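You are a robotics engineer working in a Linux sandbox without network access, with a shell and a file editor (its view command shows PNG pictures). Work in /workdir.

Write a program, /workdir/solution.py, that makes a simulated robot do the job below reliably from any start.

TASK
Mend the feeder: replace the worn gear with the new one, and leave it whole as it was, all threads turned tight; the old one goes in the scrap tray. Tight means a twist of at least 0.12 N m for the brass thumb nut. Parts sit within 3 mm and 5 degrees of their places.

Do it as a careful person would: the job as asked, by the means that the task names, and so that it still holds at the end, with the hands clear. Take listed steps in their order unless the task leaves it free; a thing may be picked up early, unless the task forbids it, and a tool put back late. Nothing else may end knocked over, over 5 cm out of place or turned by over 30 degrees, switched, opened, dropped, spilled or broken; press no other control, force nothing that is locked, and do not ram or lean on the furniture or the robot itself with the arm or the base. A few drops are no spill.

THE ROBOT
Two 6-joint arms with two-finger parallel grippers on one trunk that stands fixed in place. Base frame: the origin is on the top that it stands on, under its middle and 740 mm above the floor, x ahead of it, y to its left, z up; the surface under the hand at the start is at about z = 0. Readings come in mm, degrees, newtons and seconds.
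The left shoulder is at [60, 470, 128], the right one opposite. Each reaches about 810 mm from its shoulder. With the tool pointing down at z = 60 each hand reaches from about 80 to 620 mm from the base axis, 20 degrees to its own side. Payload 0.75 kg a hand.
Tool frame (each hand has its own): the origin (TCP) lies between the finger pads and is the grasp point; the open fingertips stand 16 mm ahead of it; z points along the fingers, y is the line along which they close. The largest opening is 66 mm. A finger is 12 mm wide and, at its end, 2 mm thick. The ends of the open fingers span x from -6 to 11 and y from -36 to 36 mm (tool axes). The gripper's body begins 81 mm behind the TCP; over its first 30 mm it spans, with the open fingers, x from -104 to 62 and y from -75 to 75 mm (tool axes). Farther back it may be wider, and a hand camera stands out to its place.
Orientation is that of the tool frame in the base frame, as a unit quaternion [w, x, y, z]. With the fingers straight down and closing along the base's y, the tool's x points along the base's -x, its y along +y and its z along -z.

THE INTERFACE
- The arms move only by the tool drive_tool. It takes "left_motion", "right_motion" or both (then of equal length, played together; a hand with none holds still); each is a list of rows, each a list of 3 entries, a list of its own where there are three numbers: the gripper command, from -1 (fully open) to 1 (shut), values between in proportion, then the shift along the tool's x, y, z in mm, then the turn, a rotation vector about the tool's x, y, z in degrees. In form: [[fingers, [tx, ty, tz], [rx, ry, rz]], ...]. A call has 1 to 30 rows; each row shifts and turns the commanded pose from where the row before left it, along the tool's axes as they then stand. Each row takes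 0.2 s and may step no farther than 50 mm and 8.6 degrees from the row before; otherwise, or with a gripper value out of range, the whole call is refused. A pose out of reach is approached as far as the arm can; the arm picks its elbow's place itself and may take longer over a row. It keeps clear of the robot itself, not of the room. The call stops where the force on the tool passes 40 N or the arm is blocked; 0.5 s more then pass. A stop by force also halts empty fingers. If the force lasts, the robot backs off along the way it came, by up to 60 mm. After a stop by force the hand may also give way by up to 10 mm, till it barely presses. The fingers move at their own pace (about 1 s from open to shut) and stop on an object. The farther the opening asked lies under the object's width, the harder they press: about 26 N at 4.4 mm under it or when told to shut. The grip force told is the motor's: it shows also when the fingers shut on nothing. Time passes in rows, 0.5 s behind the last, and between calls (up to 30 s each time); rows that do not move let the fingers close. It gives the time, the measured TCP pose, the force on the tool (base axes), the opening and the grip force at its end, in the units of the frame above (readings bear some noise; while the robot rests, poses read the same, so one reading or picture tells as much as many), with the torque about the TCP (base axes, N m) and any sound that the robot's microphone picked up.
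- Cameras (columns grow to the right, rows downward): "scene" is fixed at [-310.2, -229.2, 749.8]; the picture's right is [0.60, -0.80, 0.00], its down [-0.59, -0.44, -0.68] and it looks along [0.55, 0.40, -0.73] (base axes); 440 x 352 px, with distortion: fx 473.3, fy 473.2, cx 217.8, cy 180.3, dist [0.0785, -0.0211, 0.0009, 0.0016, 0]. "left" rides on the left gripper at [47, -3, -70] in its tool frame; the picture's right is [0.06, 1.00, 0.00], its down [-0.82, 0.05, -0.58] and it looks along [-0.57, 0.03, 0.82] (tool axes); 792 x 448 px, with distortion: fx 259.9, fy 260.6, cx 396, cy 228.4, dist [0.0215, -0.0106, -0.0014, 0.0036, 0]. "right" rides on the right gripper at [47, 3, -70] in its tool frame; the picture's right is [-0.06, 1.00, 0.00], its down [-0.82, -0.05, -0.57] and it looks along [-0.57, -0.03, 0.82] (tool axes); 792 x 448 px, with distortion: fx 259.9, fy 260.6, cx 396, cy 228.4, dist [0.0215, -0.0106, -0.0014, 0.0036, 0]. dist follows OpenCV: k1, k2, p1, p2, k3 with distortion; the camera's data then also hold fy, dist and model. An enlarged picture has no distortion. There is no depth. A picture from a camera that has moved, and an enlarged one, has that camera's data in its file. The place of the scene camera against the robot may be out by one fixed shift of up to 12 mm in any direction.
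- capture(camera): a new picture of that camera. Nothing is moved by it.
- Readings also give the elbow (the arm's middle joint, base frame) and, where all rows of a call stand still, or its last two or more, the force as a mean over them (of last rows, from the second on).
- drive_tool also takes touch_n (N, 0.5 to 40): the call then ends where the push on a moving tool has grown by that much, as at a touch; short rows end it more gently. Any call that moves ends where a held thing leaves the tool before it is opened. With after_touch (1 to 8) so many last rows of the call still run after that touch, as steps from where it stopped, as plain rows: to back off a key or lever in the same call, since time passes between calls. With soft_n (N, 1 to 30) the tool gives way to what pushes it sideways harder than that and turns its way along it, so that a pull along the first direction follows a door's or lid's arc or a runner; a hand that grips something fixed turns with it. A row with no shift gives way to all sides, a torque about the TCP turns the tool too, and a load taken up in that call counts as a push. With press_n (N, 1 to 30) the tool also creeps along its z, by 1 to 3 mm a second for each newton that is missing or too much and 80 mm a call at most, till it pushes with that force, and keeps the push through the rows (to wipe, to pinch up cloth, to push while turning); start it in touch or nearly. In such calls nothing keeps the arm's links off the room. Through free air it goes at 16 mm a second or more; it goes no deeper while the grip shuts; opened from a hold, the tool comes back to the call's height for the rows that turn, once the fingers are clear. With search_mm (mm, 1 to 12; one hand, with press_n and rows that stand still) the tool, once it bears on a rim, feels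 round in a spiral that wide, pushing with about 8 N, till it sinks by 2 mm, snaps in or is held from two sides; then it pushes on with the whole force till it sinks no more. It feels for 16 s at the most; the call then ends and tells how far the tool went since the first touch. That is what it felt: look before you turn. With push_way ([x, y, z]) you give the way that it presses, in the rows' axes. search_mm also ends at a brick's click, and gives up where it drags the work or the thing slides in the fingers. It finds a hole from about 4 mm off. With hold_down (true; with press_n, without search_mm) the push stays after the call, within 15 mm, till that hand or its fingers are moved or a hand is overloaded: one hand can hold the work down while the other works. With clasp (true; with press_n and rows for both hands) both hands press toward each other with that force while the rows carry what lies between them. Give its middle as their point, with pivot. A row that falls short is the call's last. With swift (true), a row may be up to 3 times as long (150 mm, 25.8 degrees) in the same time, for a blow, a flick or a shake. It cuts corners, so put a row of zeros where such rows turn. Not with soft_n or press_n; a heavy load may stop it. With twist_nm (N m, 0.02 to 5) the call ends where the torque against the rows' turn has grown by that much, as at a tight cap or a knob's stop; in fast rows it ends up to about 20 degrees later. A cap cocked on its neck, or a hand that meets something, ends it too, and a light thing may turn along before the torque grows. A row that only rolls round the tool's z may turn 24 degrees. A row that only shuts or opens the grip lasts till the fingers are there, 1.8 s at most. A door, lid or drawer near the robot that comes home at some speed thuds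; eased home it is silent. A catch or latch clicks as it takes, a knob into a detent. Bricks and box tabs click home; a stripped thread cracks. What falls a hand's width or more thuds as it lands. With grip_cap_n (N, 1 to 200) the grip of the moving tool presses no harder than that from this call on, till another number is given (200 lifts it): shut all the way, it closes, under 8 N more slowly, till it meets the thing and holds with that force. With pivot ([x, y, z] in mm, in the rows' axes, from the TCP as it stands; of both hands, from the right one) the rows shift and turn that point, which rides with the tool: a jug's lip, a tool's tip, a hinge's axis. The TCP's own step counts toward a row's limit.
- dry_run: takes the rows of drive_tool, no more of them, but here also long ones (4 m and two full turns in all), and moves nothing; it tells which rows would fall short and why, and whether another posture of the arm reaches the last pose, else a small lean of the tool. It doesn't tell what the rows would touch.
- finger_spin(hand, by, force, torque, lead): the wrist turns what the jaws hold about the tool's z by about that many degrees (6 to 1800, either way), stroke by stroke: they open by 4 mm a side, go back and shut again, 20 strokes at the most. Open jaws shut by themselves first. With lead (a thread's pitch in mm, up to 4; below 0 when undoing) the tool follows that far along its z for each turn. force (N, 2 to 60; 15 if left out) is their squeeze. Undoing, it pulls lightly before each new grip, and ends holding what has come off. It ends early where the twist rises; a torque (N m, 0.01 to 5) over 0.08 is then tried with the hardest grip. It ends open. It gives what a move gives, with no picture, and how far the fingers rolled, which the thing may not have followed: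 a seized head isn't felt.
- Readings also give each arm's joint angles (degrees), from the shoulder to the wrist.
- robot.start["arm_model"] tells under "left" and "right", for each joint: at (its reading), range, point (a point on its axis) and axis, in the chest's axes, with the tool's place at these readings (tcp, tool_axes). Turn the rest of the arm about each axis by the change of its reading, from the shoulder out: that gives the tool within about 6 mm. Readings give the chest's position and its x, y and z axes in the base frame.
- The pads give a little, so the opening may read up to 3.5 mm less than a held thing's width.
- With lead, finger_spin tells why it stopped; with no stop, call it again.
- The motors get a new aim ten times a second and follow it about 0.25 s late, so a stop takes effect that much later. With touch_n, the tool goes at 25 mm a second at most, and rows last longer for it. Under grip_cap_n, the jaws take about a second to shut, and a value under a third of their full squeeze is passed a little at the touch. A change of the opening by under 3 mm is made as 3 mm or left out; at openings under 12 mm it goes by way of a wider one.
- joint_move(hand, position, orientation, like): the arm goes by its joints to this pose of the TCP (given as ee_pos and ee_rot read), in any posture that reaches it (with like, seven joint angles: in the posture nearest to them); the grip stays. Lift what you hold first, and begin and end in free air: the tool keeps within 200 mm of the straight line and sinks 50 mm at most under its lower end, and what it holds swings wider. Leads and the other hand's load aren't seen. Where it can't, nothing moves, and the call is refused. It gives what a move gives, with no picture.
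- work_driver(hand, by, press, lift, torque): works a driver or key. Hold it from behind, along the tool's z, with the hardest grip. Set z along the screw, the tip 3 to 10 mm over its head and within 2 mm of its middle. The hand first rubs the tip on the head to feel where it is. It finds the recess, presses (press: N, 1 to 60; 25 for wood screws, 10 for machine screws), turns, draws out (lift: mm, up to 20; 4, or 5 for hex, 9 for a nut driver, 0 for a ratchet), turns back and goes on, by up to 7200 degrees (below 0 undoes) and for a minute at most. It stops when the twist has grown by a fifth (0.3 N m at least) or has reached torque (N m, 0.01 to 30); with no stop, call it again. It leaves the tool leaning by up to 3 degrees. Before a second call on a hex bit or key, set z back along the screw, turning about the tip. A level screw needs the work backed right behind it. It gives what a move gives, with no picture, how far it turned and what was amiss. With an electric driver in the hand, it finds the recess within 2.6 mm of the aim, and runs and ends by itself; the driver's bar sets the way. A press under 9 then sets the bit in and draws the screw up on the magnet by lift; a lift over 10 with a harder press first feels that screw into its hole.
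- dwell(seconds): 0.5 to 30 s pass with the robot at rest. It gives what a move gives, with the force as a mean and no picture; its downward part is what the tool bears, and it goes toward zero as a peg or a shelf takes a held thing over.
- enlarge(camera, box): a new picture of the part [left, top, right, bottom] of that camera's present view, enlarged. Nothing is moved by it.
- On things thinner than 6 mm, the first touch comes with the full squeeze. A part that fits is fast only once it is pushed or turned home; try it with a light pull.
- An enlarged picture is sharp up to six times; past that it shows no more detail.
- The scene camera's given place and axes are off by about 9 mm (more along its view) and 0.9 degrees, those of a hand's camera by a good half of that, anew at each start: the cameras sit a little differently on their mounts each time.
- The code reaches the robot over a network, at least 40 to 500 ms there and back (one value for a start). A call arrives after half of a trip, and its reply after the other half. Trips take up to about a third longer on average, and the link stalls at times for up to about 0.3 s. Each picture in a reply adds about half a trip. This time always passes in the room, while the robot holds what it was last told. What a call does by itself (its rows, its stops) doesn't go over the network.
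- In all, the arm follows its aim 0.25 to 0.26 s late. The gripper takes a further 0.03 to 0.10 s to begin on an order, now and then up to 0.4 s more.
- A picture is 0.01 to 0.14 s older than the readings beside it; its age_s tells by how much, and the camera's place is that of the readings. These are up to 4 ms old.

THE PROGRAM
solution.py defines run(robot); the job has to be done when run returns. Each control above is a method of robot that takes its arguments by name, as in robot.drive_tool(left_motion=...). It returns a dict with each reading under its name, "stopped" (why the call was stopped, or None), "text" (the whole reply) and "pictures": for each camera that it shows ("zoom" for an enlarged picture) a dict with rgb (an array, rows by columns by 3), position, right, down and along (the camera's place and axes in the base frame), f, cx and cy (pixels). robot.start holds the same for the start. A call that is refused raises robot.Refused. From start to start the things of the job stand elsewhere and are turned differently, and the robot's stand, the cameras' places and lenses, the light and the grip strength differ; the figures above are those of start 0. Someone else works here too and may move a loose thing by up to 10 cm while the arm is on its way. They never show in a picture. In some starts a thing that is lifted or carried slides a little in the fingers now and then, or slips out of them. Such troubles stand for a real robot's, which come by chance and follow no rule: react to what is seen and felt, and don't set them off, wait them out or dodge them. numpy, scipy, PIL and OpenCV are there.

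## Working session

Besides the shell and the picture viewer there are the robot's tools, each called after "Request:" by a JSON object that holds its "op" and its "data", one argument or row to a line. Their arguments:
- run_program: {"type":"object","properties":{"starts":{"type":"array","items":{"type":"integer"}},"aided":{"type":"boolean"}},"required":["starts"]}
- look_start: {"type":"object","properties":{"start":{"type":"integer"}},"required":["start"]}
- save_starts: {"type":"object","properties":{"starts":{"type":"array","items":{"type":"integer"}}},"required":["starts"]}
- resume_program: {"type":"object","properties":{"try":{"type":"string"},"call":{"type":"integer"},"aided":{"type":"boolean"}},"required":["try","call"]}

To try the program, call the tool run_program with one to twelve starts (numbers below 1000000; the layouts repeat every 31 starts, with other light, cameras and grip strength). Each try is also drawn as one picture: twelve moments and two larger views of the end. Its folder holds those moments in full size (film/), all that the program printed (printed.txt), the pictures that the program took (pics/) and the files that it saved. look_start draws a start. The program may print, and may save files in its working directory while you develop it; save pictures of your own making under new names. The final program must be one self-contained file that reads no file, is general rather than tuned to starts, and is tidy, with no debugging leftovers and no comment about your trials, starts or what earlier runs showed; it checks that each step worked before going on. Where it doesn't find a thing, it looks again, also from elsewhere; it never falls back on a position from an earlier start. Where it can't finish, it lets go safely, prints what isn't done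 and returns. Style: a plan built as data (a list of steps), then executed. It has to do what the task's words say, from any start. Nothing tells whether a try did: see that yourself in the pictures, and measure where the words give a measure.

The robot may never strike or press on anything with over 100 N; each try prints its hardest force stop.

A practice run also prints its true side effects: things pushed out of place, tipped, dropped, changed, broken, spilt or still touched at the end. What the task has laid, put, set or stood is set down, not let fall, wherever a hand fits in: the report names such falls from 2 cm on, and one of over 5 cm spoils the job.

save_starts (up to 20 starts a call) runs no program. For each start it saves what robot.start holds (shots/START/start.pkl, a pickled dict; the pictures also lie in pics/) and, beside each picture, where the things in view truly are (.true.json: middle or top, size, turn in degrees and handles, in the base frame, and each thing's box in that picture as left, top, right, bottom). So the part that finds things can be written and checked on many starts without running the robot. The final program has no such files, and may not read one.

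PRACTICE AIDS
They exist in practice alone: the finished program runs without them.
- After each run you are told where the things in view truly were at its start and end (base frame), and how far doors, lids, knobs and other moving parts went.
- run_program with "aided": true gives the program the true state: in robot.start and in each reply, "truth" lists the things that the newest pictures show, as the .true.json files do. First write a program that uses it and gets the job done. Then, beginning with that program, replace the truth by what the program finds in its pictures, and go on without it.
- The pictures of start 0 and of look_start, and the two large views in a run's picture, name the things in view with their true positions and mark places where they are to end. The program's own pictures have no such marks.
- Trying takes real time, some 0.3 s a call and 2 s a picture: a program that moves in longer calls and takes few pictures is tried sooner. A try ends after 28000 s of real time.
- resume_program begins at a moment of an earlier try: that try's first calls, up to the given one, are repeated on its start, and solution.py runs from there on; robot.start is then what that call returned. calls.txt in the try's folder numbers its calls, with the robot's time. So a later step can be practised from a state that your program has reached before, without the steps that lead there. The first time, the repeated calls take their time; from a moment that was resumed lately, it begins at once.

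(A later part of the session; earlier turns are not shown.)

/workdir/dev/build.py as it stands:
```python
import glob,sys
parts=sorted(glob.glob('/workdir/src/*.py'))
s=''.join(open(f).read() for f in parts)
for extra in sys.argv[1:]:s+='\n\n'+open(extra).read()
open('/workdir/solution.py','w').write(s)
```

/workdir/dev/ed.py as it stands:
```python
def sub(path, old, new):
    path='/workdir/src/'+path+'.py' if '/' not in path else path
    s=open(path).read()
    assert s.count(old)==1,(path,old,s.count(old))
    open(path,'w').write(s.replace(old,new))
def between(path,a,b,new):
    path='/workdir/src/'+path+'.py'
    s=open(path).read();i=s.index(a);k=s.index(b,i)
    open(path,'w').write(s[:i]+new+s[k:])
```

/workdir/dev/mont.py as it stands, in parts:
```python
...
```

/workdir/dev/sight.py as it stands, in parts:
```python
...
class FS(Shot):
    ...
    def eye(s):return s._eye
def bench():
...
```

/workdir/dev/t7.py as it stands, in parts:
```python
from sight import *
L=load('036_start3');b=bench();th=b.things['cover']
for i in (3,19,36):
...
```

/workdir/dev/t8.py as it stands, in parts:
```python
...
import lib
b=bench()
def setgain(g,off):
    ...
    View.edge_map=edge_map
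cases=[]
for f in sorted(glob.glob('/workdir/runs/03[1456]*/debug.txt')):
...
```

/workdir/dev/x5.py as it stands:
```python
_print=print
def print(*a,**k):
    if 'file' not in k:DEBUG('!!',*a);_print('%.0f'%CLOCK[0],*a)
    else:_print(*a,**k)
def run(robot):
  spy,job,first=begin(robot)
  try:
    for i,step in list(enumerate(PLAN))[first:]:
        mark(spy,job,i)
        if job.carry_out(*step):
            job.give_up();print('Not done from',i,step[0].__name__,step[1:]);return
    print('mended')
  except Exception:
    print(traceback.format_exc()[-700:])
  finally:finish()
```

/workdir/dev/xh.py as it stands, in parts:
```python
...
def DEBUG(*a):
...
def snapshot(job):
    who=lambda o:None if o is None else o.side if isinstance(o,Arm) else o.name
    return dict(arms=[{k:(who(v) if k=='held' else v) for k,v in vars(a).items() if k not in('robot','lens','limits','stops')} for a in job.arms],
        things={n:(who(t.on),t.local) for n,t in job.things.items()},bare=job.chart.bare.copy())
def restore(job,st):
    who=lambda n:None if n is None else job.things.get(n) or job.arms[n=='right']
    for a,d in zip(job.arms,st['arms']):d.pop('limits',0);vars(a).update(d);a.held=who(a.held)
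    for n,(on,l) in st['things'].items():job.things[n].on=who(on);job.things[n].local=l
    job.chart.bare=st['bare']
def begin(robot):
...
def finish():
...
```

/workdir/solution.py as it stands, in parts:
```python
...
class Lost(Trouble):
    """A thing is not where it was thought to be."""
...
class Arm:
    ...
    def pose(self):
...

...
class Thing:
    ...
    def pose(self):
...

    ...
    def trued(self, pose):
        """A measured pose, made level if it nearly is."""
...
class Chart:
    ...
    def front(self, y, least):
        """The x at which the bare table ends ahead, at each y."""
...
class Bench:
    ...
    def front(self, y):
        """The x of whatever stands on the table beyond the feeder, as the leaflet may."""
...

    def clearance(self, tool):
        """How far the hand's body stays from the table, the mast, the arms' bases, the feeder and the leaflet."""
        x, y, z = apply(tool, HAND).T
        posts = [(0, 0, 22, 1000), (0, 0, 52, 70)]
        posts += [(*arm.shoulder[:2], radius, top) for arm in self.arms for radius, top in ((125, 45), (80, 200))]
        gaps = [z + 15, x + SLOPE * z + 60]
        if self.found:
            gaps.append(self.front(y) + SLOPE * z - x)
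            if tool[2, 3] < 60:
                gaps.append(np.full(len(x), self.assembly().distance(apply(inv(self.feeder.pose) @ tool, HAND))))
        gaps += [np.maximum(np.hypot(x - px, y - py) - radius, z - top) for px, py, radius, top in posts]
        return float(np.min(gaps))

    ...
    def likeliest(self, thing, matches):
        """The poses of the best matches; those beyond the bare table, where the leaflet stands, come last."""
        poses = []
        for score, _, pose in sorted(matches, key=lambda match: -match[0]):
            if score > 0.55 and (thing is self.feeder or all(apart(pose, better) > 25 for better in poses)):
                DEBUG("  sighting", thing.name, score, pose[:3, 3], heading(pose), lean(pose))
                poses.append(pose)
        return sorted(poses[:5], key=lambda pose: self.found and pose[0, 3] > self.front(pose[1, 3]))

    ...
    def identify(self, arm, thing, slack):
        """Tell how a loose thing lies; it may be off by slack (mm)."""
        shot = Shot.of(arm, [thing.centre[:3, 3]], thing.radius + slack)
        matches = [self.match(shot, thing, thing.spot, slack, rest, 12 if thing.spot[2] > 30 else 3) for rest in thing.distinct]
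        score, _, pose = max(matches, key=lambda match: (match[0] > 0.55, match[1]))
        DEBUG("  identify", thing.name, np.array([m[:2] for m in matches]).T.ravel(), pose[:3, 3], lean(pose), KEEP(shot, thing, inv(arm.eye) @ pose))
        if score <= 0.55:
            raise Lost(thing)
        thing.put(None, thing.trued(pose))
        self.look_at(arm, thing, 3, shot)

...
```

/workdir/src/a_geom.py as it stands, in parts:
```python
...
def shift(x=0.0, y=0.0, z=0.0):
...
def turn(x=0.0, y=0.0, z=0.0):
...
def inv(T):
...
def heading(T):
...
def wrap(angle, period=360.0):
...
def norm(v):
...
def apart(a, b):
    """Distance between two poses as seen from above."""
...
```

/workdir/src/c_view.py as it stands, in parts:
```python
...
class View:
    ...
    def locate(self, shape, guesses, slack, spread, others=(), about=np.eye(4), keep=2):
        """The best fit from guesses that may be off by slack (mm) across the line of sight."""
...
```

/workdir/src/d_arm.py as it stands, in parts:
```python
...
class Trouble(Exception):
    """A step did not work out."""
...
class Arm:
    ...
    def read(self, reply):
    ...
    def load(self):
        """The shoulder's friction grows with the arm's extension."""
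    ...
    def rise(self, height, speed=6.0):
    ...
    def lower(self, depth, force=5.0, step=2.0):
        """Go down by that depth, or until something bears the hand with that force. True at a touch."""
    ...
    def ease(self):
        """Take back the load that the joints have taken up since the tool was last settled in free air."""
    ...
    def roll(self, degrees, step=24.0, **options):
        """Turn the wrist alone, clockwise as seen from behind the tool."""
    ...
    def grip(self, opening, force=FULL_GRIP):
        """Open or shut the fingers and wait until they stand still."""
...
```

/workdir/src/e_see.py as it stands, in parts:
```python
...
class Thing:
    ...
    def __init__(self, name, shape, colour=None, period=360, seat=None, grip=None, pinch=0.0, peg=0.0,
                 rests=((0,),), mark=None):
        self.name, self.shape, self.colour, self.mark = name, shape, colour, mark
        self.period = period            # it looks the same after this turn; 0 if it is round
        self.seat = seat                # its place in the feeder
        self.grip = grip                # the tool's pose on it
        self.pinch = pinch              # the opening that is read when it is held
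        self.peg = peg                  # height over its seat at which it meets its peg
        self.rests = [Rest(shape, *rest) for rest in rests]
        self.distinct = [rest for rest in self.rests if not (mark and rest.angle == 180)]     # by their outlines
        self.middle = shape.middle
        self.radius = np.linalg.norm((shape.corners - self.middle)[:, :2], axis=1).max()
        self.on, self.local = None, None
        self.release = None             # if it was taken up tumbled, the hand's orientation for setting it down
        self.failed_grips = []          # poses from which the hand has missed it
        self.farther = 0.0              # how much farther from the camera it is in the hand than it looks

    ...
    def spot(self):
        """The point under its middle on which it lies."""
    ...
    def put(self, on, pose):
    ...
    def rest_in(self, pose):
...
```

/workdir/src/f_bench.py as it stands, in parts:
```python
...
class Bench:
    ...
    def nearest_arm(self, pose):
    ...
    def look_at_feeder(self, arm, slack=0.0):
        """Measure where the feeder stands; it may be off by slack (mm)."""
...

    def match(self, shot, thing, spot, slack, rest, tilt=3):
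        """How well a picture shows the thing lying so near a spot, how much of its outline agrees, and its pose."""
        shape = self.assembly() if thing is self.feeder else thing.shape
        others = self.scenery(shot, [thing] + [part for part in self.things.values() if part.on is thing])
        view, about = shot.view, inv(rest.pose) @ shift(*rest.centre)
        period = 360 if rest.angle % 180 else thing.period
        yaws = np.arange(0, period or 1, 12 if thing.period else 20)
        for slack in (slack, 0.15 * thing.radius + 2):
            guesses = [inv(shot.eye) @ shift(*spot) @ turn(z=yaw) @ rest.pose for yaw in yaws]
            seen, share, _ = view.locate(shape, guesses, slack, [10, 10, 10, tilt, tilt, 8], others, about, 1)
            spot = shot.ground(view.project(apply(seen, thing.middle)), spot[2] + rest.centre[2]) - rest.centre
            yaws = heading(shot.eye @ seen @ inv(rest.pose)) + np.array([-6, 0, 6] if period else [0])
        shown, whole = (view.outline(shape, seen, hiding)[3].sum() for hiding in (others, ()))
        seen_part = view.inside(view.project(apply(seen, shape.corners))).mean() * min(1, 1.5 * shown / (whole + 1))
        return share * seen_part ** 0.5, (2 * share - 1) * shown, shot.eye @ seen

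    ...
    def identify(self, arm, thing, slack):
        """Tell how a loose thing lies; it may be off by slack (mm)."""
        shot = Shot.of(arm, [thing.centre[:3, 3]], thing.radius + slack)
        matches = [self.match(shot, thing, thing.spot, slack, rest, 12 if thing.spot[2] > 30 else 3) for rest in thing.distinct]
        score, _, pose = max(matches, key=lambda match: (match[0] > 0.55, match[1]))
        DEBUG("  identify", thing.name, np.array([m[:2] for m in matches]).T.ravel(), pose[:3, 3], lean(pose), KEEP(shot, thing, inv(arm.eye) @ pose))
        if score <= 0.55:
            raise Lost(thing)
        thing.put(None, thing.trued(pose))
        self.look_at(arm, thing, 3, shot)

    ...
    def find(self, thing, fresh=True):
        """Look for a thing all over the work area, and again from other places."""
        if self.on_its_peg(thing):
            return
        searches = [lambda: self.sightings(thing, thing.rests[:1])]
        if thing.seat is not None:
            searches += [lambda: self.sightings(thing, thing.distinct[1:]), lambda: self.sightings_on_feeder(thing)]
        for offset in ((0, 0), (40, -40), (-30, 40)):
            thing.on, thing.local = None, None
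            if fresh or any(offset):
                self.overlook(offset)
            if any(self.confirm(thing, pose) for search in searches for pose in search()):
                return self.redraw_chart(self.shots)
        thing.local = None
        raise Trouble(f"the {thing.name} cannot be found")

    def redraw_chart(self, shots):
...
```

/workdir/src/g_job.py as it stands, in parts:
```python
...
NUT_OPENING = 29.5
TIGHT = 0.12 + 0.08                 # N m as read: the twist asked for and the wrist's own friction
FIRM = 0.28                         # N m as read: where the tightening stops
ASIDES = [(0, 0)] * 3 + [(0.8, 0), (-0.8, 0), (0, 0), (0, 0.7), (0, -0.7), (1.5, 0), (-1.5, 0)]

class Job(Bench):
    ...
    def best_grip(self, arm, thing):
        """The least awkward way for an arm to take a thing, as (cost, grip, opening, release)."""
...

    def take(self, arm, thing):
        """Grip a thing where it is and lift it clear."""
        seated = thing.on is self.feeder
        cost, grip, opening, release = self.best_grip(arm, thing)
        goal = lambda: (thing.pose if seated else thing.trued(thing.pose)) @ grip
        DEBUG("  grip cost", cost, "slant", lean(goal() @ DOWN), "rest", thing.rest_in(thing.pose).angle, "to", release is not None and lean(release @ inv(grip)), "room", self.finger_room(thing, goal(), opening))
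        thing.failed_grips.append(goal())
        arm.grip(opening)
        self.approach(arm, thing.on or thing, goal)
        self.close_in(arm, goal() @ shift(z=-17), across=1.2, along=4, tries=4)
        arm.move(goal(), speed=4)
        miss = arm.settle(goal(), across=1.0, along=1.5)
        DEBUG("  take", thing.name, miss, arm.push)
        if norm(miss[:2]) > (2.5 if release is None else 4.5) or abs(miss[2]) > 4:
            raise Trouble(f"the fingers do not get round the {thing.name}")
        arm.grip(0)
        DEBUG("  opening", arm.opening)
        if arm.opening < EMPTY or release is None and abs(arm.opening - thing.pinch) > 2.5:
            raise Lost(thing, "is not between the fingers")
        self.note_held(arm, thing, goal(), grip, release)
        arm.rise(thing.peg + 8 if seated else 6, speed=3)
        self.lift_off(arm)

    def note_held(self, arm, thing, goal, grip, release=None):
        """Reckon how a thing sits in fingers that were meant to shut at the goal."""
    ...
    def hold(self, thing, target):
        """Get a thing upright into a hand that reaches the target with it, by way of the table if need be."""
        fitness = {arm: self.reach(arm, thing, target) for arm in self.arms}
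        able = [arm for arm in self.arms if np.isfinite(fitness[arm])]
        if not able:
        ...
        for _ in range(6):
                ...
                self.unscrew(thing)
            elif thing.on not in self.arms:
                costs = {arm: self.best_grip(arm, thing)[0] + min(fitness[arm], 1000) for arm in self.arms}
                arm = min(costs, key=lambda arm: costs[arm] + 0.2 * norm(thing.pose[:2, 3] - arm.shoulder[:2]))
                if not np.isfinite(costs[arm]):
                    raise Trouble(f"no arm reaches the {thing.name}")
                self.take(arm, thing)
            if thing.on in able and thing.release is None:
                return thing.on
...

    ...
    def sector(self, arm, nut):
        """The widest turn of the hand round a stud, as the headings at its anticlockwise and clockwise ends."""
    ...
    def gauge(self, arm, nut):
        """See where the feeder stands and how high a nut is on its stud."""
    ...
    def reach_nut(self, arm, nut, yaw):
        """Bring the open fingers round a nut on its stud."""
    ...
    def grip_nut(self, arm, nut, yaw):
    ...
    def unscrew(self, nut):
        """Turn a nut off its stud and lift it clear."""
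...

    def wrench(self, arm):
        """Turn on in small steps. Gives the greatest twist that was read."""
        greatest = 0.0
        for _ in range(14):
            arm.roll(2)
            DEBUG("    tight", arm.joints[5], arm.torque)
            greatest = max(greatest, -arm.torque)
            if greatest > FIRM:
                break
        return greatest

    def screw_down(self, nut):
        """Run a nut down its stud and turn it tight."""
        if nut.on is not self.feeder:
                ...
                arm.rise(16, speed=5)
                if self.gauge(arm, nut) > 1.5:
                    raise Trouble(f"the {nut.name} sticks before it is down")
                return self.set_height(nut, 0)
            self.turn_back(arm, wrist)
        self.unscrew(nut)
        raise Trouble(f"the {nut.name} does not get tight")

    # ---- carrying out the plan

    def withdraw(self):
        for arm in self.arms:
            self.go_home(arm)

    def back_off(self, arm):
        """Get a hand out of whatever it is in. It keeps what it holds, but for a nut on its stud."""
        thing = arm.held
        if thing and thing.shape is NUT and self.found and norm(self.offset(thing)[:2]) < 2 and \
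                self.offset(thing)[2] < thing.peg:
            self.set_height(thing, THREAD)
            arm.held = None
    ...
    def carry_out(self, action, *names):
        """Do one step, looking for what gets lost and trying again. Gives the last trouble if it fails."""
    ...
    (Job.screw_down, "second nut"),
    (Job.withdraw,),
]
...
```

```bash
cd /workdir; PYTHONPATH=dev python3 - <<'E'
from ed import *
sub('f_bench','''    def match(self, shot, thing, spot, slack, rest, tilt=3):''','''    def match(self, shot, thing, spot, slack, rest, tilt=3, yaw=0.0, keep=1):''')
sub('f_bench','''        yaws = np.arange(0, period or 1, 12 if thing.period else 20)
        for slack in (slack, 0.15 * thing.radius + 2):
            guesses = [inv(shot.eye) @ shift(*spot) @ turn(z=yaw) @ rest.pose for yaw in yaws]
            seen, share, _ = view.locate(shape, guesses, slack, [10, 10, 10, tilt, tilt, 8], others, about, 1)
''','''        yaws = yaw + np.arange(0, period or 1, 12 if thing.period else 20)
        for slack, keep in ((slack, keep), (0.15 * thing.radius + 2, 1)):
            guesses = [inv(shot.eye) @ shift(*spot) @ turn(z=yaw) @ rest.pose for yaw in yaws]
            seen, share, _ = view.locate(shape, guesses, slack, [10, 10, 10, tilt, tilt, 8], others, about, keep)
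''')
sub('f_bench','''        matches = [self.match(shot, thing, thing.spot, slack, rest, 12 if thing.spot[2] > 30 else 3) for rest in thing.distinct]
''','''        tilt, yaw = 12 if thing.spot[2] > 30 else 3, heading(thing.pose @ inv(thing.rest_in(thing.pose).pose))
        matches = [self.match(shot, thing, thing.spot, reach, rest, tilt, yaw, 3)
                   for rest in thing.distinct for reach in (slack, slack / 3)]
''')
E
cd dev; cat > t9.py <<'E'
from sight import *
exec(open('t8.py').read().split('cases=[]')[0].split('b=bench()')[1])
b=bench();L=load('036_start3');th=b.things['cover']
for g in [(2550,0),(0.02,0.002)]:
  setgain(*g)
  for i in (3,19,36):
    e=L[i];sh=FS(e);prior=sh.eye@e['things']['cover']
    for t in b.things.values():t.on,t.local=None,None
    th.put(None,prior);yaw=heading(th.pose @ inv(th.rest_in(th.pose).pose))
    for slack in (36,12):
        t=time.time()
        ms=[b.match(sh,th,th.spot,slack,r,3,yaw,3) for r in th.distinct]
        print(g,i,slack,round(yaw),[(round(float(m[0]),2),round(m[1]),m[2][:3,3].round().tolist(),round(heading(m[2]))) for m in ms],round(time.time()-t,1))
E
python3 t9.py
```

```text
(2550, 0) 3 36 -29 [(0.4, 4, [215.0, 337.0, -13.0], 150), (0.73, 109, [258.0, 346.0, 15.0], -28)] 0.7
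(2550, 0) 3 12 -29 [(0.38, -50, [229.0, 329.0, -13.0], 150), (0.73, 109, [258.0, 346.0, 15.0], -28)] 0.5
(2550, 0) 19 36 -27 [(0.41, 5, [213.0, 342.0, 10.0], 150), (0.34, -24, [213.0, 342.0, 7.0], -26)] 0.6
(2550, 0) 19 12 -27 [(0.38, -68, [234.0, 330.0, 9.0], 152), (0.69, 94, [257.0, 346.0, 14.0], -28)] 0.5
(2550, 0) 36 36 -28 [(0.39, -1, [214.0, 339.0, 9.0], 151), (0.71, 106, [254.0, 347.0, 14.0], -28)] 0.6
(2550, 0) 36 12 -28 [(0.21, -158, [240.0, 323.0, 1.0], 148), (0.71, 106, [254.0, 347.0, 14.0], -28)] 0.5
(0.02, 0.002) 3 36 -29 [(0.4, 4, [217.0, 336.0, -13.0], 150), (0.73, 109, [258.0, 346.0, 15.0], -28)] 0.6
(0.02, 0.002) 3 12 -29 [(0.21, -154, [257.0, 342.0, -3.0], 149), (0.73, 109, [258.0, 346.0, 15.0], -28)] 0.4
(0.02, 0.002) 19 36 -27 [(0.36, -27, [224.0, 335.0, 11.0], 150), (0.69, 94, [257.0, 346.0, 14.0], -28)] 0.4
(0.02, 0.002) 19 12 -27 [(0.35, -79, [255.0, 342.0, -3.0], 153), (0.69, 94, [257.0, 346.0, 14.0], -28)] 0.3
(0.02, 0.002) 36 36 -28 [(0.39, -3, [214.0, 339.0, 9.0], 151), (0.71, 106, [254.0, 347.0, 14.0], -28)] 0.4
(0.02, 0.002) 36 12 -28 [(0.36, -77, [251.0, 342.0, -4.0], 153), (0.71, 106, [254.0, 347.0, 14.0], -28)] 0.4
```

```bash
cd /workdir; PYTHONPATH=dev python3 - <<'E'
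from ed import *
sub('f_bench','''    def clearance(self, tool):''','''    def beyond(self, pose):
        return self.found and pose[0, 3] > self.front(pose[1, 3])

    def clearance(self, tool):''')
sub('f_bench','''        return sorted(poses[:5], key=lambda pose: self.found and pose[0, 3] > self.front(pose[1, 3]))''','''        return sorted(poses[:5], key=self.beyond)''')
sub('f_bench','''        if score <= 0.55:
            raise Lost(thing)
        thing.put(None, thing.trued(pose))''','''        if score <= (0.75 if self.beyond(pose) else 0.55):
            raise Lost(thing)
        thing.put(None, thing.trued(pose))''')
E
python3 dev/build.py dev/xh.py dev/x5.py; python3 -c "import ast;ast.parse(open('/workdir/solution.py').read())"
```

```text
(no output)
```

Request:
{"op": "resume_program", "data": {
  "try": "035_start3",
  "call": 503
}}

```text
start 3: the program ran to its end; ended at 1404 s after 334 calls; force stops 0; side effects: none; picture: runs/037_start3/film.png
truly, at the start (base frame, mm): filament feeder middle [214.0, 43.0, 46.0], turned -59.0 degrees; new gear middle [121.0, 252.0, 16.0], turned -144.0 degrees; idler lever middle [214.0, 26.0, 68.0], turned -59.0 degrees; feeder cover middle [214.0, 43.0, 89.0], turned -59.0 degrees; brass thumb nut middle [196.0, 73.0, 93.0], turned -59.0 degrees; brass thumb nut middle [232.0, 13.0, 93.0], turned -59.0 degrees; worn gear middle [214.0, 43.0, 65.0], turned -59.0 degrees; scrap tray top [132.0, -117.0, 4.0], turned -70.0 degrees; feeder leaflet middle [415.0, 98.0, 133.0], turned -94.0 degrees; scrap tray middle [132.0, -117.0, 11.0], turned -70.0 degrees; spares board middle [157.0, 272.0, 8.0], turned -118.0 degrees
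truly, at the end (base frame, mm): filament feeder middle [213.0, 46.0, 46.0], turned -67.0 degrees; new gear middle [213.0, 46.0, 65.0], turned 150.0 degrees; idler lever middle [210.0, 29.0, 68.0], turned -68.0 degrees; feeder cover middle [213.0, 46.0, 89.0], turned -67.0 degrees; brass thumb nut middle [199.0, 79.0, 93.0], turned 37.0 degrees; brass thumb nut middle [226.0, 14.0, 93.0], turned 32.0 degrees; worn gear middle [132.0, -116.0, 11.0], turned -126.0 degrees; scrap tray top [132.0, -117.0, 4.0], turned -70.0 degrees; spares board middle [157.0, 272.0, 8.0], turned -118.0 degrees; scrap tray middle [132.0, -117.0, 11.0], turned -70.0 degrees; feeder leaflet middle [415.0, 98.0, 133.0], turned -94.0 degrees
869 resume /workdir/runs/035_start3/state.pkl 11 0.0
1404 mended
```

```bash
cd /workdir; grep -E "== step|tight|stroke" runs/037_start3/debug.txt | cut -c1-120 | tail -50; tail -3 runs/037_start3/calls.txt | cut -c1-200; head -3 runs/037_start3/calls.txt | cut -c1-200
cat > dev/x10.py <<'E'
def run(robot):
  spy,job,first=begin(robot)
  try:
    for name in ('first nut','second nut'):
        nut=job.things[name];arm=job.nearest_arm(nut.pose);last,first=job.sector(arm,nut)
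        job.reach_nut(arm,nut,first)
        arm.roll(-6,2);print('free',[ (arm.roll(-1),round(arm.torque,3))[1] for _ in range(4)]);arm.roll(10,2)
        job.grip_nut(arm,nut,first);w=arm.joints[5];out=[]
        for _ in range(40):
            arm.roll(-1);out.append((round(float(abs(arm.joints[5]-w)),1),round(float(arm.torque),3)))
        print(name,out)
        arm.grip(NUT_OPENING);arm.rise(20);job.look_at_feeder(arm);print(heading(job.feeder.pose))
  except Exception:
    print(traceback.format_exc()[-700:])
E
python3 dev/build.py dev/xh.py dev/x10.py
```

```text
871 == step 11 fit ('cover',) call 1
1038 == step 12 start_nut ('first nut',) call 102
1113 == step 13 screw_down ('first nut',) call 154
1121   stroke 269.57 -0.04 -0.20 3.92
1134   stroke 269.52 -0.02 -0.60 3.17
1152   stroke 269.52 -0.04 0.30 2.42
1162   stroke 269.25 0.01 0.60 1.67
1178   stroke 269.72 -0.01 0.30 0.92
1198   stroke 269.71 -0.03 -0.10 0.17
1217     tight 74.81 -0.13
1218     tight 73.09 -0.17
1219     tight 71.17 -0.18
1220     tight 69.41 -0.23
1221     tight 67.65 -0.26
1222     tight 65.38 -0.19
1223     tight 63.85 -0.26
1224     tight 61.59 -0.24
1224     tight 59.90 -0.26
1225     tight 57.15 -0.20
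1226     tight 55.45 -0.22
1227     tight 53.49 -0.20
1228     tight 51.66 -0.25
1229     tight 49.77 -0.22
1229   stroke 100.35 -0.22 1.40 0.00
1234 == step 14 start_nut ('second nut',) call 232
1300 == step 15 screw_down ('second nut',) call 277
1308   stroke 269.46 -0.02 0.30 3.92
1323   stroke 269.63 0.00 1.20 3.17
1336   stroke 269.27 -0.04 -0.70 2.42
1348   stroke 269.38 -0.01 0.10 1.67
1361   stroke 269.76 -0.08 -0.50 0.92
1380   stroke 269.71 -0.03 -0.40 0.17
1391     tight 69.61 -0.17
1392     tight 68.13 -0.25
1393     tight 66.20 -0.30
1393   stroke 83.40 -0.30 0.40 0.00
1398 == step 16 withdraw () call 332
835 1398.4 s dwell
836 1402.5 s drive_tool
837 1404.3 s drive_tool
1 1.9 s dwell
2 3.3 s drive_tool
3 6.1 s drive_tool
```

Request:
{"op": "resume_program", "data": {
  "try": "037_start3",
  "call": 835
}}

```text
start 3: the program ran to its end; ended at 1536 s after 126 calls; force stops 0; side effects: none; picture: runs/038_start3/film.png
truly, at the start (base frame, mm): filament feeder middle [214.0, 43.0, 46.0], turned -59.0 degrees; new gear middle [121.0, 252.0, 16.0], turned -144.0 degrees; idler lever middle [214.0, 26.0, 68.0], turned -59.0 degrees; feeder cover middle [214.0, 43.0, 89.0], turned -59.0 degrees; brass thumb nut middle [196.0, 73.0, 93.0], turned -59.0 degrees; brass thumb nut middle [232.0, 13.0, 93.0], turned -59.0 degrees; worn gear middle [214.0, 43.0, 65.0], turned -59.0 degrees; scrap tray top [132.0, -117.0, 4.0], turned -70.0 degrees; feeder leaflet middle [415.0, 98.0, 133.0], turned -94.0 degrees; scrap tray middle [132.0, -117.0, 11.0], turned -70.0 degrees; spares board middle [157.0, 272.0, 8.0], turned -118.0 degrees
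truly, at the end (base frame, mm): filament feeder middle [215.0, 50.0, 46.0], turned -63.0 degrees; new gear middle [215.0, 50.0, 65.0], turned 154.0 degrees; idler lever middle [214.0, 33.0, 68.0], turned -64.0 degrees; feeder cover middle [215.0, 50.0, 89.0], turned -63.0 degrees; brass thumb nut middle [199.0, 81.0, 93.0], turned 79.0 degrees; brass thumb nut middle [231.0, 19.0, 93.0], turned 66.0 degrees; worn gear middle [132.0, -116.0, 11.0], turned -126.0 degrees; scrap tray top [132.0, -117.0, 4.0], turned -70.0 degrees; feeder leaflet middle [415.0, 98.0, 133.0], turned -94.0 degrees; spares board middle [157.0, 272.0, 8.0], turned -118.0 degrees; scrap tray middle [132.0, -117.0, 11.0], turned -70.0 degrees
resume /workdir/runs/037_start3/state.pkl 16 0.0
free [np.float64(0.044), np.float64(0.017), np.float64(0.023), np.float64(-0.025)]
first nut [(0.1, 0.124), (0.8, 0.208), (1.8, 0.186), (2.9, 0.161), (3.8, 0.181), (4.7, 0.195), (5.6, 0.195), (7.2, 0.126), (8.0, 0.142), (8.8, 0.204), (9.8, 0.212), (11.4, 0.086), (11.7, 0.206), (12.7, 0.184), (14.1, 0.181), (14.7, 0.188), (16.0, 0.199), (16.9, 0.198), (18.0, 0.189), (19.0, 0.149), (20.0, 0.14), (21.4, 0.143), (22.3, 0.083), (23.6, 0.083), (24.6, 0.082), (25.2, 0.101), (26.5, 0.102), (27.5, 0.085), (28.7, 0.075), (29.6, 0.045), (30.7, 0.065), (31.7, 0.035), (32.8, 0.044), (33.9, 0.033), (34.9, 0.013), (35.9, 0.061), (37.0, 0.011), (37.9, 0.046), (38.8, 0.026), (39.7, 0.042)]
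-64.01457920618853
free [np.float64(0.025), np.float64(0.027), np.float64(-0.011), np.float64(0.064)]
second nut [(0.1, 0.053), (0.6, 0.149), (1.8, 0.152), (3.0, 0.177), (3.4, 0.254), (4.9, 0.198), (5.8, 0.193), (6.8, 0.16), (7.9, 0.172), (9.5, 0.082), (10.2, 0.169), (11.2, 0.091), (12.0, 0.159), (13.5, 0.082), (14.4, 0.083), (15.7, 0.032), (16.4, 0.083), (17.6, 0.044), (18.3, 0.024), (19.2, 0.071), (20.4, 0.055), (21.7, 0.055), (22.8, 0.043), (23.7, 0.033), (24.9, 0.031), (25.6, 0.025), (26.9, 0.023), (27.9, 0.001), (28.5, 0.133), (30.1, -0.007), (31.1, 0.023), (32.1, -0.016), (33.1, 0.024), (33.8, 0.013), (35.1, -0.018), (35.8, 0.013), (36.7, 0.061), (37.7, 0.013), (38.7, 0.023), (39.7, -0.006)]
-63.97369757472603
```

```bash
cd /workdir; cat > dev/an25.py <<'E'
import glob,numpy as np
np.set_printoptions(precision=2,suppress=True,linewidth=200)
for f in sorted(glob.glob('/workdir/runs/0[23][01895]_*/debug.txt')):
    if f.split('/')[-2][:3] not in('028','029','030','031','035'):continue
    T=[];S=[]
    for l in open(f):
        w=l.split()
        if '== step' in l:
            if T:print(f.split('/')[-2],'fric %.3f'%np.mean(S[:-1]),'n',len(T),'last4 %.2f'%np.mean(T[-4:]),np.array(T))
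            T=[];S=[]
        elif w[1:2]==['tight']:T.append(-float(w[3]))
        elif w[1:2]==['stroke']:S.append(-float(w[3]))
E
python3 dev/an25.py; for r in runs/031_*; do python3 dev/drift.py $(basename $r) | tail -3; done 2>&1 | head -60; cat dev/drift.py
```

```text
028_start36 fric 0.022 n 14 last4 0.18 [0.12 0.15 0.2  0.21 0.23 0.25 0.27 0.25 0.25 0.22 0.2  0.17 0.17 0.19]
028_start36 fric 0.034 n 14 last4 0.22 [0.12 0.2  0.16 0.27 0.25 0.26 0.23 0.23 0.23 0.2  0.16 0.22 0.25 0.24]
028_start39 fric 0.024 n 13 last4 0.23 [0.14 0.17 0.2  0.25 0.25 0.24 0.19 0.19 0.19 0.21 0.23 0.21 0.29]
028_start39 fric 0.042 n 5 last4 0.24 [0.17 0.15 0.25 0.25 0.31]
029_start37 fric 0.043 n 14 last4 0.21 [0.08 0.12 0.11 0.15 0.17 0.18 0.23 0.24 0.2  0.17 0.17 0.17 0.26 0.24]
029_start37 fric 0.050 n 8 last4 0.25 [0.12 0.13 0.18 0.23 0.17 0.25 0.27 0.32]
029_start42 fric 0.013 n 14 last4 0.22 [0.12 0.2  0.17 0.21 0.2  0.16 0.21 0.24 0.21 0.25 0.23 0.25 0.21 0.2 ]
029_start42 fric 0.028 n 3 last4 0.23 [0.13 0.26 0.29]
029_start49 fric 0.005 n 6 last4 0.25 [0.15 0.19 0.22 0.25 0.24 0.29]
029_start49 fric -0.013 n 5 last4 0.21 [0.12 0.14 0.19 0.23 0.29]
029_start60 fric 0.042 n 14 last4 0.17 [0.14 0.18 0.28 0.25 0.25 0.25 0.18 0.2  0.2  0.15 0.16 0.23 0.15 0.14]
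029_start60 fric 0.030 n 6 last4 0.25 [0.12 0.21 0.25 0.26 0.19 0.29]
029_start61 fric 0.035 n 2 last4 0.22 [0.14 0.3 ]
029_start61 fric 0.030 n 14 last4 0.22 [0.11 0.19 0.19 0.18 0.2  0.23 0.22 0.19 0.17 0.16 0.19 0.18 0.22 0.28]
030_start40 fric 0.037 n 11 last4 0.26 [0.11 0.14 0.19 0.17 0.21 0.21 0.15 0.28 0.24 0.23 0.29]
030_start40 fric 0.013 n 14 last4 0.19 [0.16 0.12 0.15 0.21 0.21 0.22 0.21 0.27 0.24 0.22 0.19 0.23 0.15 0.19]
030_start46 fric 0.037 n 9 last4 0.22 [0.12 0.18 0.26 0.25 0.21 0.16 0.25 0.16 0.32]
030_start46 fric 0.025 n 14 last4 0.22 [0.14 0.16 0.14 0.19 0.2  0.22 0.18 0.23 0.27 0.24 0.22 0.24 0.25 0.19]
030_start47 fric 0.027 n 6 last4 0.24 [0.14 0.14 0.23 0.23 0.23 0.29]
030_start47 fric 0.037 n 12 last4 0.25 [0.15 0.15 0.2  0.22 0.25 0.19 0.26 0.2  0.21 0.23 0.24 0.32]
030_start48 fric 0.022 n 4 last4 0.22 [0.19 0.17 0.24 0.28]
030_start48 fric 0.003 n 3 last4 0.25 [0.14 0.26 0.34]
030_start50 fric 0.027 n 2 last4 0.22 [0.16 0.29]
030_start50 fric 0.018 n 6 last4 0.22 [0.09 0.17 0.18 0.19 0.22 0.3 ]
030_start51 fric 0.025 n 7 last4 0.27 [0.16 0.18 0.2  0.23 0.25 0.28 0.33]
030_start51 fric 0.008 n 6 last4 0.27 [0.13 0.18 0.24 0.24 0.28 0.31]
031_start38 fric 0.027 n 14 last4 0.21 [0.12 0.17 0.21 0.2  0.21 0.17 0.15 0.16 0.18 0.17 0.2  0.21 0.24 0.2 ]
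031_start38 fric 0.030 n 14 last4 0.18 [0.1  0.15 0.21 0.24 0.27 0.27 0.24 0.24 0.23 0.16 0.19 0.18 0.15 0.19]
031_start41 fric 0.047 n 3 last4 0.22 [0.09 0.26 0.3 ]
031_start41 fric 0.053 n 3 last4 0.19 [0.08 0.2  0.3 ]
031_start44 fric 0.005 n 5 last4 0.24 [0.11 0.18 0.24 0.28 0.28]
031_start44 fric 0.027 n 6 last4 0.25 [0.11 0.18 0.22 0.23 0.26 0.29]
031_start45 fric 0.025 n 9 last4 0.28 [0.14 0.19 0.17 0.17 0.21 0.27 0.27 0.27 0.31]
031_start45 fric 0.007 n 4 last4 0.20 [0.13 0.2  0.19 0.29]
031_start52 fric 0.020 n 14 last4 0.18 [0.11 0.12 0.17 0.18 0.19 0.21 0.24 0.28 0.24 0.24 0.15 0.16 0.19 0.22]
031_start52 fric 0.022 n 14 last4 0.17 [0.18 0.12 0.19 0.14 0.15 0.1  0.14 0.17 0.12 0.17 0.15 0.22 0.21 0.11]
031_start53 fric 0.033 n 6 last4 0.22 [0.08 0.16 0.18 0.19 0.2  0.29]
031_start53 fric 0.033 n 11 last4 0.27 [0.12 0.13 0.22 0.17 0.24 0.16 0.26 0.23 0.26 0.27 0.31]
031_start55 fric 0.026 n 14 last4 0.18 [0.11 0.17 0.18 0.17 0.19 0.21 0.2  0.22 0.23 0.22 0.22 0.18 0.2  0.13]
031_start55 fric 0.019 n 14 last4 0.16 [0.15 0.24 0.24 0.18 0.14 0.2  0.16 0.25 0.21 0.22 0.18 0.16 0.15 0.14]
031_start56 fric 0.037 n 14 last4 0.22 [0.15 0.15 0.15 0.16 0.19 0.22 0.2  0.18 0.23 0.27 0.25 0.22 0.23 0.2 ]
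031_start56 fric 0.023 n 12 last4 0.24 [0.15 0.23 0.26 0.26 0.28 0.23 0.27 0.18 0.2  0.22 0.23 0.33]
031_start89 fric 0.037 n 8 last4 0.23 [0.1  0.18 0.17 0.14 0.18 0.21 0.23 0.29]
031_start89 fric 0.030 n 7 last4 0.23 [0.12 0.15 0.22 0.15 0.22 0.28 0.29]
035_start1 fric 0.020 n 4 last4 0.20 [0.05 0.23 0.21 0.31]
035_start1 fric 0.009 n 14 last4 0.24 [0.11 0.15 0.2  0.19 0.21 0.18 0.22 0.28 0.28 0.25 0.26 0.25 0.19 0.26]
035_start4 fric 0.017 n 5 last4 0.24 [0.12 0.19 0.21 0.27 0.28]
035_start4 fric 0.022 n 4 last4 0.22 [0.17 0.21 0.22 0.29]
035_start5 fric 0.035 n 14 last4 0.18 [0.14 0.17 0.18 0.24 0.26 0.17 0.21 0.12 0.15 0.16 0.15 0.2  0.23 0.16]
035_start5 fric 0.016 n 7 last4 0.26 [0.13 0.21 0.26 0.19 0.27 0.26 0.3 ]
922 == step 15 screw_down ('second nut',) call 690
     1031:0.1°/1.7
1033 == step 16 withdraw () call 764
748 == step 15 screw_down ('second nut',) call 582
     780:2.4°/2.0 810:0.5°/0.4
848 == step 16 withdraw () call 646
894 == step 15 screw_down ('second nut',) call 708
     1077:0.8°/0.8
1098 == step 16 withdraw () call 886
1049 == step 15 screw_down ('second nut',) call 68
     1064:0.5°/1.0 1142:0.7°/1.1
1145 == step 16 withdraw () call 733
853 == step 15 screw_down ('second nut',) call 635
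     853:-0.1°/1.6 866:1.4°/0.9 887:0.6°/0.7
955 == step 16 withdraw () call 697
1150 == step 15 screw_down ('second nut',) call 82
     1150:-0.1°/3.4 1163:0.0°/1.2 1228:-0.5°/0.5 1368:0.1°/1.5
1370 == step 16 withdraw () call 996
     1287:5.3°/4.9 1304:-0.5°/0.9
1326 == step 15 screw_down ('second nut',) call 85
1468 == step 16 withdraw () call 941
925 == step 15 screw_down ('second nut',) call 744
     970:-1.1°/1.2
1025 == step 16 withdraw () call 813
1200 == step 11 fit ('cover',) call 867
     1223:-0.2°/2.7
1255 == step 12 start_nut ('first nut',) call 918
946 == step 15 screw_down ('second nut',) call 734
     946:-0.4°/1.8 1006:-0.9°/0.9 1038:0.0°/1.4
1040 == step 16 withdraw () call 791
import sys,re,glob,numpy as np
for d in sys.argv[1:]:
    f=glob.glob(f'/workdir/runs/{d}*/debug.txt')[0];print(f);row=[]
    for l in open(f):
        m=re.match(r'(\d+) +feeder (\S+) (\S+) \[(.*?)\]',l)
        if m:
            v=[float(x) for x in m[4].split()]
            if abs(v[5])>0.45 or np.hypot(v[0],v[1])>1.2:row.append('%s:%.1f°/%.1f'%(m[1],v[5],np.hypot(v[0],v[1])))
        if '== step' in l:
            if row:print('    ',' '.join(row))
            row=[];print(l.strip()[:50])
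```

```bash
cd /workdir; cat > dev/x10.py <<'E'
def run(robot):
  spy,job,first=begin(robot)
  try:
    for name,force,top in (('first nut',6,0.3),('second nut',10,0.7)):
        nut=job.things[name];arm=job.nearest_arm(nut.pose);first,last=job.sector(arm,nut)
        job.reach_nut(arm,nut,first)
        job.grip_nut(arm,nut,first);w=arm.joints[5];out=[];h=heading(job.feeder.pose);z=arm.pose[2,3]
        print('lower',arm.lower(4,force=force,step=1.5),arm.push,arm.pose[2,3]-z)
        for _ in range(30):
            arm.roll(2);out.append((round(float(abs(arm.joints[5]-w)),1),round(float(-arm.torque),2),round(float(arm.push))))
            if np.mean([o[1] for o in out[-2:]])>top:break
        print(name,out,arm.pose[2,3]-z)
        arm.ease();arm.grip(NUT_OPENING);job.look_at_feeder(arm);print('turned',heading(job.feeder.pose)-h)
        job.grip_nut(arm,nut,first-60);w=arm.joints[5];out=[]
        arm.lower(4,force=force,step=1.5)
        for _ in range(25):
            arm.roll(-2);out.append((round(float(abs(arm.joints[5]-w)),1),round(float(arm.torque),2)))
        print('undo',out)
        arm.ease();arm.grip(NUT_OPENING);arm.rise(20);job.look_at_feeder(arm);print('turned',heading(job.feeder.pose)-h)
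  except Exception:
    print(traceback.format_exc()[-700:])
E
python3 dev/build.py dev/xh.py dev/x10.py
```

```text
(no output)
```

Request:
{"op": "resume_program", "data": {
  "try": "037_start3",
  "call": 835
}}

```text
start 3: the program ran to its end; ended at 1540 s after 136 calls; force stops 0; side effects: none; picture: runs/039_start3/film.png
truly, at the start (base frame, mm): filament feeder middle [214.0, 43.0, 46.0], turned -59.0 degrees; new gear middle [121.0, 252.0, 16.0], turned -144.0 degrees; idler lever middle [214.0, 26.0, 68.0], turned -59.0 degrees; feeder cover middle [214.0, 43.0, 89.0], turned -59.0 degrees; brass thumb nut middle [196.0, 73.0, 93.0], turned -59.0 degrees; brass thumb nut middle [232.0, 13.0, 93.0], turned -59.0 degrees; worn gear middle [214.0, 43.0, 65.0], turned -59.0 degrees; scrap tray top [132.0, -117.0, 4.0], turned -70.0 degrees; feeder leaflet middle [415.0, 98.0, 133.0], turned -94.0 degrees; scrap tray middle [132.0, -117.0, 11.0], turned -70.0 degrees; spares board middle [157.0, 272.0, 8.0], turned -118.0 degrees
truly, at the end (base frame, mm): filament feeder middle [213.0, 46.0, 46.0], turned -67.0 degrees; new gear middle [213.0, 46.0, 65.0], turned 149.0 degrees; idler lever middle [210.0, 29.0, 68.0], turned -68.0 degrees; feeder cover middle [213.0, 46.0, 89.0], turned -67.0 degrees; brass thumb nut middle [199.0, 79.0, 93.0], turned 33.0 degrees; brass thumb nut middle [226.0, 14.0, 93.0], turned 46.0 degrees; worn gear middle [132.0, -116.0, 11.0], turned -126.0 degrees; scrap tray top [132.0, -117.0, 4.0], turned -70.0 degrees; feeder leaflet middle [415.0, 98.0, 133.0], turned -94.0 degrees; scrap tray middle [132.0, -117.0, 11.0], turned -70.0 degrees; spares board middle [157.0, 272.0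, 8.0], turned -118.0 degrees
resume /workdir/runs/037_start3/state.pkl 16 0.0
lower True 11.2 -0.08638512075421545
first nut [(0.5, 0.21, 8), (2.8, 0.16, 11), (4.8, 0.14, 8), (6.7, 0.17, 6), (9.0, 0.12, 7), (11.0, 0.1, 9), (12.7, 0.25, 9), (14.4, 0.23, 10), (16.4, 0.28, 8), (19.1, 0.16, 10), (20.4, 0.25, 8), (22.9, 0.19, 9), (24.7, 0.19, 10), (26.9, 0.2, 11), (28.5, 0.26, 9), (30.3, 0.26, 10), (32.1, 0.3, 7), (34.1, 0.31, 5)] -1.8006539350404296
turned 0.2101125044497678
undo [(0.0, 0.19), (2.0, 0.29), (3.8, 0.28), (5.5, 0.33), (7.9, 0.31), (10.0, 0.29), (12.2, 0.24), (14.1, 0.21), (16.2, 0.22), (18.0, 0.23), (20.5, 0.17), (22.1, 0.29), (23.9, 0.26), (26.1, 0.22), (28.7, 0.19), (30.3, 0.22), (32.1, 0.22), (34.0, 0.22), (36.2, 0.23), (38.4, 0.24), (40.1, 0.2), (42.5, 0.21), (44.8, 0.17), (46.9, 0.11), (48.6, 0.1)]
turned 0.026199787608774727
lower True 17.8 -0.12431976773916631
second nut [(1.2, 0.12, 13), (3.3, 0.1, 15), (5.1, 0.13, 13), (6.7, 0.14, 13), (8.8, 0.12, 13), (10.7, 0.15, 13), (12.9, 0.13, 13), (14.6, 0.15, 11), (16.7, 0.11, 11), (18.9, 0.09, 11), (20.7, 0.13, 10), (23.0, 0.14, 10), (24.4, 0.21, 9), (25.7, 0.31, 9), (28.1, 0.19, 14), (30.5, 0.15, 14), (32.5, 0.18, 13), (34.2, 0.27, 10), (36.7, 0.12, 8), (39.0, 0.11, 10), (40.9, 0.06, 13), (42.9, 0.18, 12), (45.7, 0.0, 11), (46.8, 0.13, 11), (48.7, 0.14, 13), (50.5, 0.21, 8), (53.2, 0.08, 10), (55.4, 0.03, 10), (56.9, 0.12, 9), (58.9, 0.1, 9)] -5.137129256371097
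turned -0.13038397787721578
Traceback (most recent call last):
  File "solution.py", line 1982, in run
    job.grip_nut(arm,nut,first-60);w=arm.joints[5];out=[]
    ~~~~~~~~~~~~^^^^^^^^^^^^^^^^^^
  File "solution.py", line 1717, in grip_nut
    raise Trouble(f"the fingers have left the {nut.name}")
<run_path>.Trouble: the fingers have left the second nut
```

```bash
cd /workdir; grep -E "TEXT|lower|STOP" runs/039_start3/debug.txt | cut -c1-200 | head -40
```

```text
1422     lower [214.32  13.93 112.25] -0.10
1423     lower [214.31  13.93 112.15] 1.60
1424     lower [214.31  13.93 112.15] 3.60
1425     lower [214.31  13.93 112.15] 2.10
1426     lower [214.29  13.84 112.16] 5.00
1427     lower [214.31  13.84 112.16] 6.90
1428     lower [214.31  13.84 112.16] 11.20
1454     lower [217.16  12.81 111.75] 3.00
1455     lower [217.15  12.9  111.75] -0.30
1456     lower [217.15  12.8  111.75] 4.50
1457     lower [217.15  12.79 111.6 ] -0.10
1458     lower [217.16  12.69 111.62] 7.70
1459     lower [217.16  12.69 111.62] 9.20
1503     lower [186.78  77.09 110.45] 5.80
1504     lower [186.78  77.09 110.45] 8.60
1505     lower [186.78  76.99 110.39] 8.70
1506     lower [186.78  76.99 110.42] 13.40
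1507     lower [186.79  76.9  110.31] 13.20
1508     lower [186.78  76.91 110.33] 17.80
```

```bash
cd /workdir; cat > dev/an26.py <<'E'
from lib import *
for pat in sys.argv[1:]:
  for f in sorted(glob.glob(f'/workdir/runs/{pat}*/state.pkl')):
    S=pickle.load(open(f,'rb'))['steps']
    if 2 not in S or 16 not in S:continue
    F={i:S[i]['job']['things']['feeder'][1] for i in S if i>=2}
    print(f.split('/')[-2],[ (i,round(wrap(heading(F[i])-heading(F[2])))) for i in (4,6,12,14,16)],round(apart(F[16],F[2])))
E
cd dev; python3 an26.py 028 029 030 031 035
```

```text
028_start36 [(4, 0), (6, -4), (12, -4), (14, -4), (16, -9)] 20
028_start39 [(4, -2), (6, -1), (12, -2), (14, -10), (16, -14)] 4
029_start37 [(4, 0), (6, 0), (12, 1), (14, 1), (16, 5)] 11
029_start42 [(4, -1), (6, -1), (12, -1), (14, 3), (16, -3)] 23
029_start49 [(4, -8), (6, -7), (12, -7), (14, -9), (16, -5)] 5
029_start60 [(4, -1), (6, 1), (12, 1), (14, -1), (16, 1)] 17
029_start61 [(4, 0), (6, 0), (12, 0), (14, 1), (16, -1)] 5
030_start40 [(4, 2), (6, 2), (12, 2), (14, 6), (16, 0)] 12
030_start46 [(4, 2), (6, 3), (12, 4), (14, 7), (16, 4)] 3
030_start47 [(4, 1), (6, 1), (12, 1), (14, -14), (16, -15)] 2
030_start48 [(4, 7), (6, 6), (12, 6), (14, 5), (16, 4)] 8
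030_start50 [(4, -1), (6, -1), (12, -1), (14, -4), (16, -5)] 5
030_start51 [(4, -1), (6, 0), (12, 0), (14, -2), (16, 0)] 29
031_start38 [(4, -7), (6, -1), (12, -1), (14, -11), (16, -6)] 6
031_start41 [(4, 0), (6, 0), (12, 0), (14, -9), (16, -5)] 19
031_start44 [(4, 0), (6, 0), (12, 0), (14, -6), (16, -3)] 6
031_start45 [(4, 2), (6, 2), (12, 2), (14, -3), (16, -1)] 8
031_start52 [(4, 4), (6, 5), (12, 5), (14, 7), (16, 11)] 9
031_start53 [(4, 1), (6, -1), (12, -1), (14, 0), (16, -2)] 1
031_start55 [(4, -5), (6, 5), (12, 5), (14, 1), (16, 7)] 1
031_start56 [(4, 5), (6, 4), (12, 4), (14, 3), (16, 1)] 8
031_start89 [(4, 4), (6, 4), (12, 5), (14, -3), (16, -5)] 28
035_start1 [(4, 0), (6, 9), (12, 0), (14, 1), (16, 13)] 7
035_start4 [(4, 1), (6, 2), (12, 2), (14, -1), (16, -1)] 9
035_start5 [(4, -3), (6, -6), (12, -6), (14, -7), (16, -13)] 19
```

```bash
cd /workdir; cp -r src tmp/src_ctx8a; PYTHONPATH=dev python3 - <<'E'
from ed import *
sub('g_job','''FIRM = 0.28 ''','''FIRM = 0.26 ''')
between('g_job','    def wrench(self, arm):','    def screw_down','''    def wrench(self, arm):
        """Turn on in small steps. Gives the greatest twist, as the mean of two readings in a row."""
        greatest = 0.0
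        for _ in range(14):
            before = -arm.torque
            arm.roll(2)
            DEBUG("    tight", arm.joints[5], arm.torque)
            greatest = max(greatest, (before - arm.torque) / 2)
            if greatest > FIRM:
                break
        return greatest

''')
sub('g_job','''        self.unscrew(nut)
        raise Trouble(f"the {nut.name} does not get tight")
''','''        if self.gauge(arm, nut) > 1.5:
            self.unscrew(nut)
        raise Trouble(f"the {nut.name} does not get tight")

    def straighten(self, handle):
        """Turn the feeder back by a fast part if it has gone round with the nuts."""
        feeder = self.feeder
        angle = heading(inv(feeder.found_at) @ feeder.pose)
        if abs(angle) > ASKEW:
            arm = self.best_arm(handle, dict.fromkeys(self.arms, 0))
            self.seize(arm, handle)
            arm.roll(angle, 4)
            feeder.local = feeder.pose @ turn(z=-angle)
            arm.grip(handle.pinch + 12)
            arm.rise(25, speed=5)
            self.look_at_feeder(arm, 20)
            if abs(heading(inv(feeder.found_at) @ feeder.pose)) > ASKEW:
                raise Trouble("the feeder stands askew")
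''')
sub('g_job','''ASIDES = ''','''ASKEW = 15.0                        # degrees by which the feeder may stay turned
ASIDES = ''')
sub('g_job','''    def take(self, arm, thing):
        """Grip a thing where it is and lift it clear."""
        seated = thing.on is self.feeder
''','''    def best_arm(self, thing, handicaps):
        costs = {arm: self.best_grip(arm, thing)[0] + min(handicaps[arm], 1000) for arm in self.arms}
        arm = min(costs, key=lambda arm: costs[arm] + 0.2 * norm(thing.pose[:2, 3] - arm.shoulder[:2]))
        if not np.isfinite(costs[arm]):
            raise Trouble(f"no arm reaches the {thing.name}")
        return arm

    def seize(self, arm, thing):
        """Shut the fingers on a thing where it is. Gives the pose aimed at, the grip and the release."""
        seated = thing.on is self.feeder
''')
sub('g_job','''        self.note_held(arm, thing, goal(), grip, release)
        arm.rise(thing.peg + 8 if seated else 6, speed=3)
''','''        return goal(), grip, release

    def take(self, arm, thing):
        """Grip a thing and lift it clear."""
        height = thing.peg + 8 if thing.on is self.feeder else 6
        self.note_held(arm, thing, *self.seize(arm, thing))
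        arm.rise(height, speed=3)
''')
sub('g_job','''                costs = {arm: self.best_grip(arm, thing)[0] + min(fitness[arm], 1000) for arm in self.arms}
                arm = min(costs, key=lambda arm: costs[arm] + 0.2 * norm(thing.pose[:2, 3] - arm.shoulder[:2]))
                if not np.isfinite(costs[arm]):
                    raise Trouble(f"no arm reaches the {thing.name}")
                self.take(arm, thing)
''','''                self.take(self.best_arm(thing, fitness), thing)
''')
sub('g_job','''    (Job.withdraw,),''','''    (Job.straighten, "cover"),
    (Job.withdraw,),''')
sub('f_bench','''                return self.redraw_chart(self.shots)
''','''                thing.found_at = thing.pose
                return self.redraw_chart(self.shots)
''')
sub('e_see','''        self.on, self.local = None, None
''','''        self.on, self.local = None, None
        self.found_at = None            # its pose when it was last searched for
''')
sub('dev/xh.py','''things={n:(who(t.on),t.local) for n,t in job.things.items()},bare''','''things={n:(who(t.on),t.local) for n,t in job.things.items()},found=job.feeder.found_at,bare''')
sub('dev/xh.py','''    job.chart.bare=st['bare']''','''    job.chart.bare=st['bare'];job.feeder.found_at=st.get('found',job.feeder.local)''')
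E
cat > dev/x10.py <<'E'
def run(robot):
  spy,job,first=begin(robot)
  try:
    for a in (22,-24):
        h=heading(job.feeder.pose);job.feeder.found_at=job.feeder.pose@turn(z=a)
        print(job.carry_out(Job.straighten,'cover'),'asked',a,'turned',heading(job.feeder.pose)-h)
        job.withdraw()
  except Exception:
    print(traceback.format_exc()[-700:])
  finally:finish()
E
python3 dev/build.py dev/xh.py dev/x10.py
```

```text
(no output)
```

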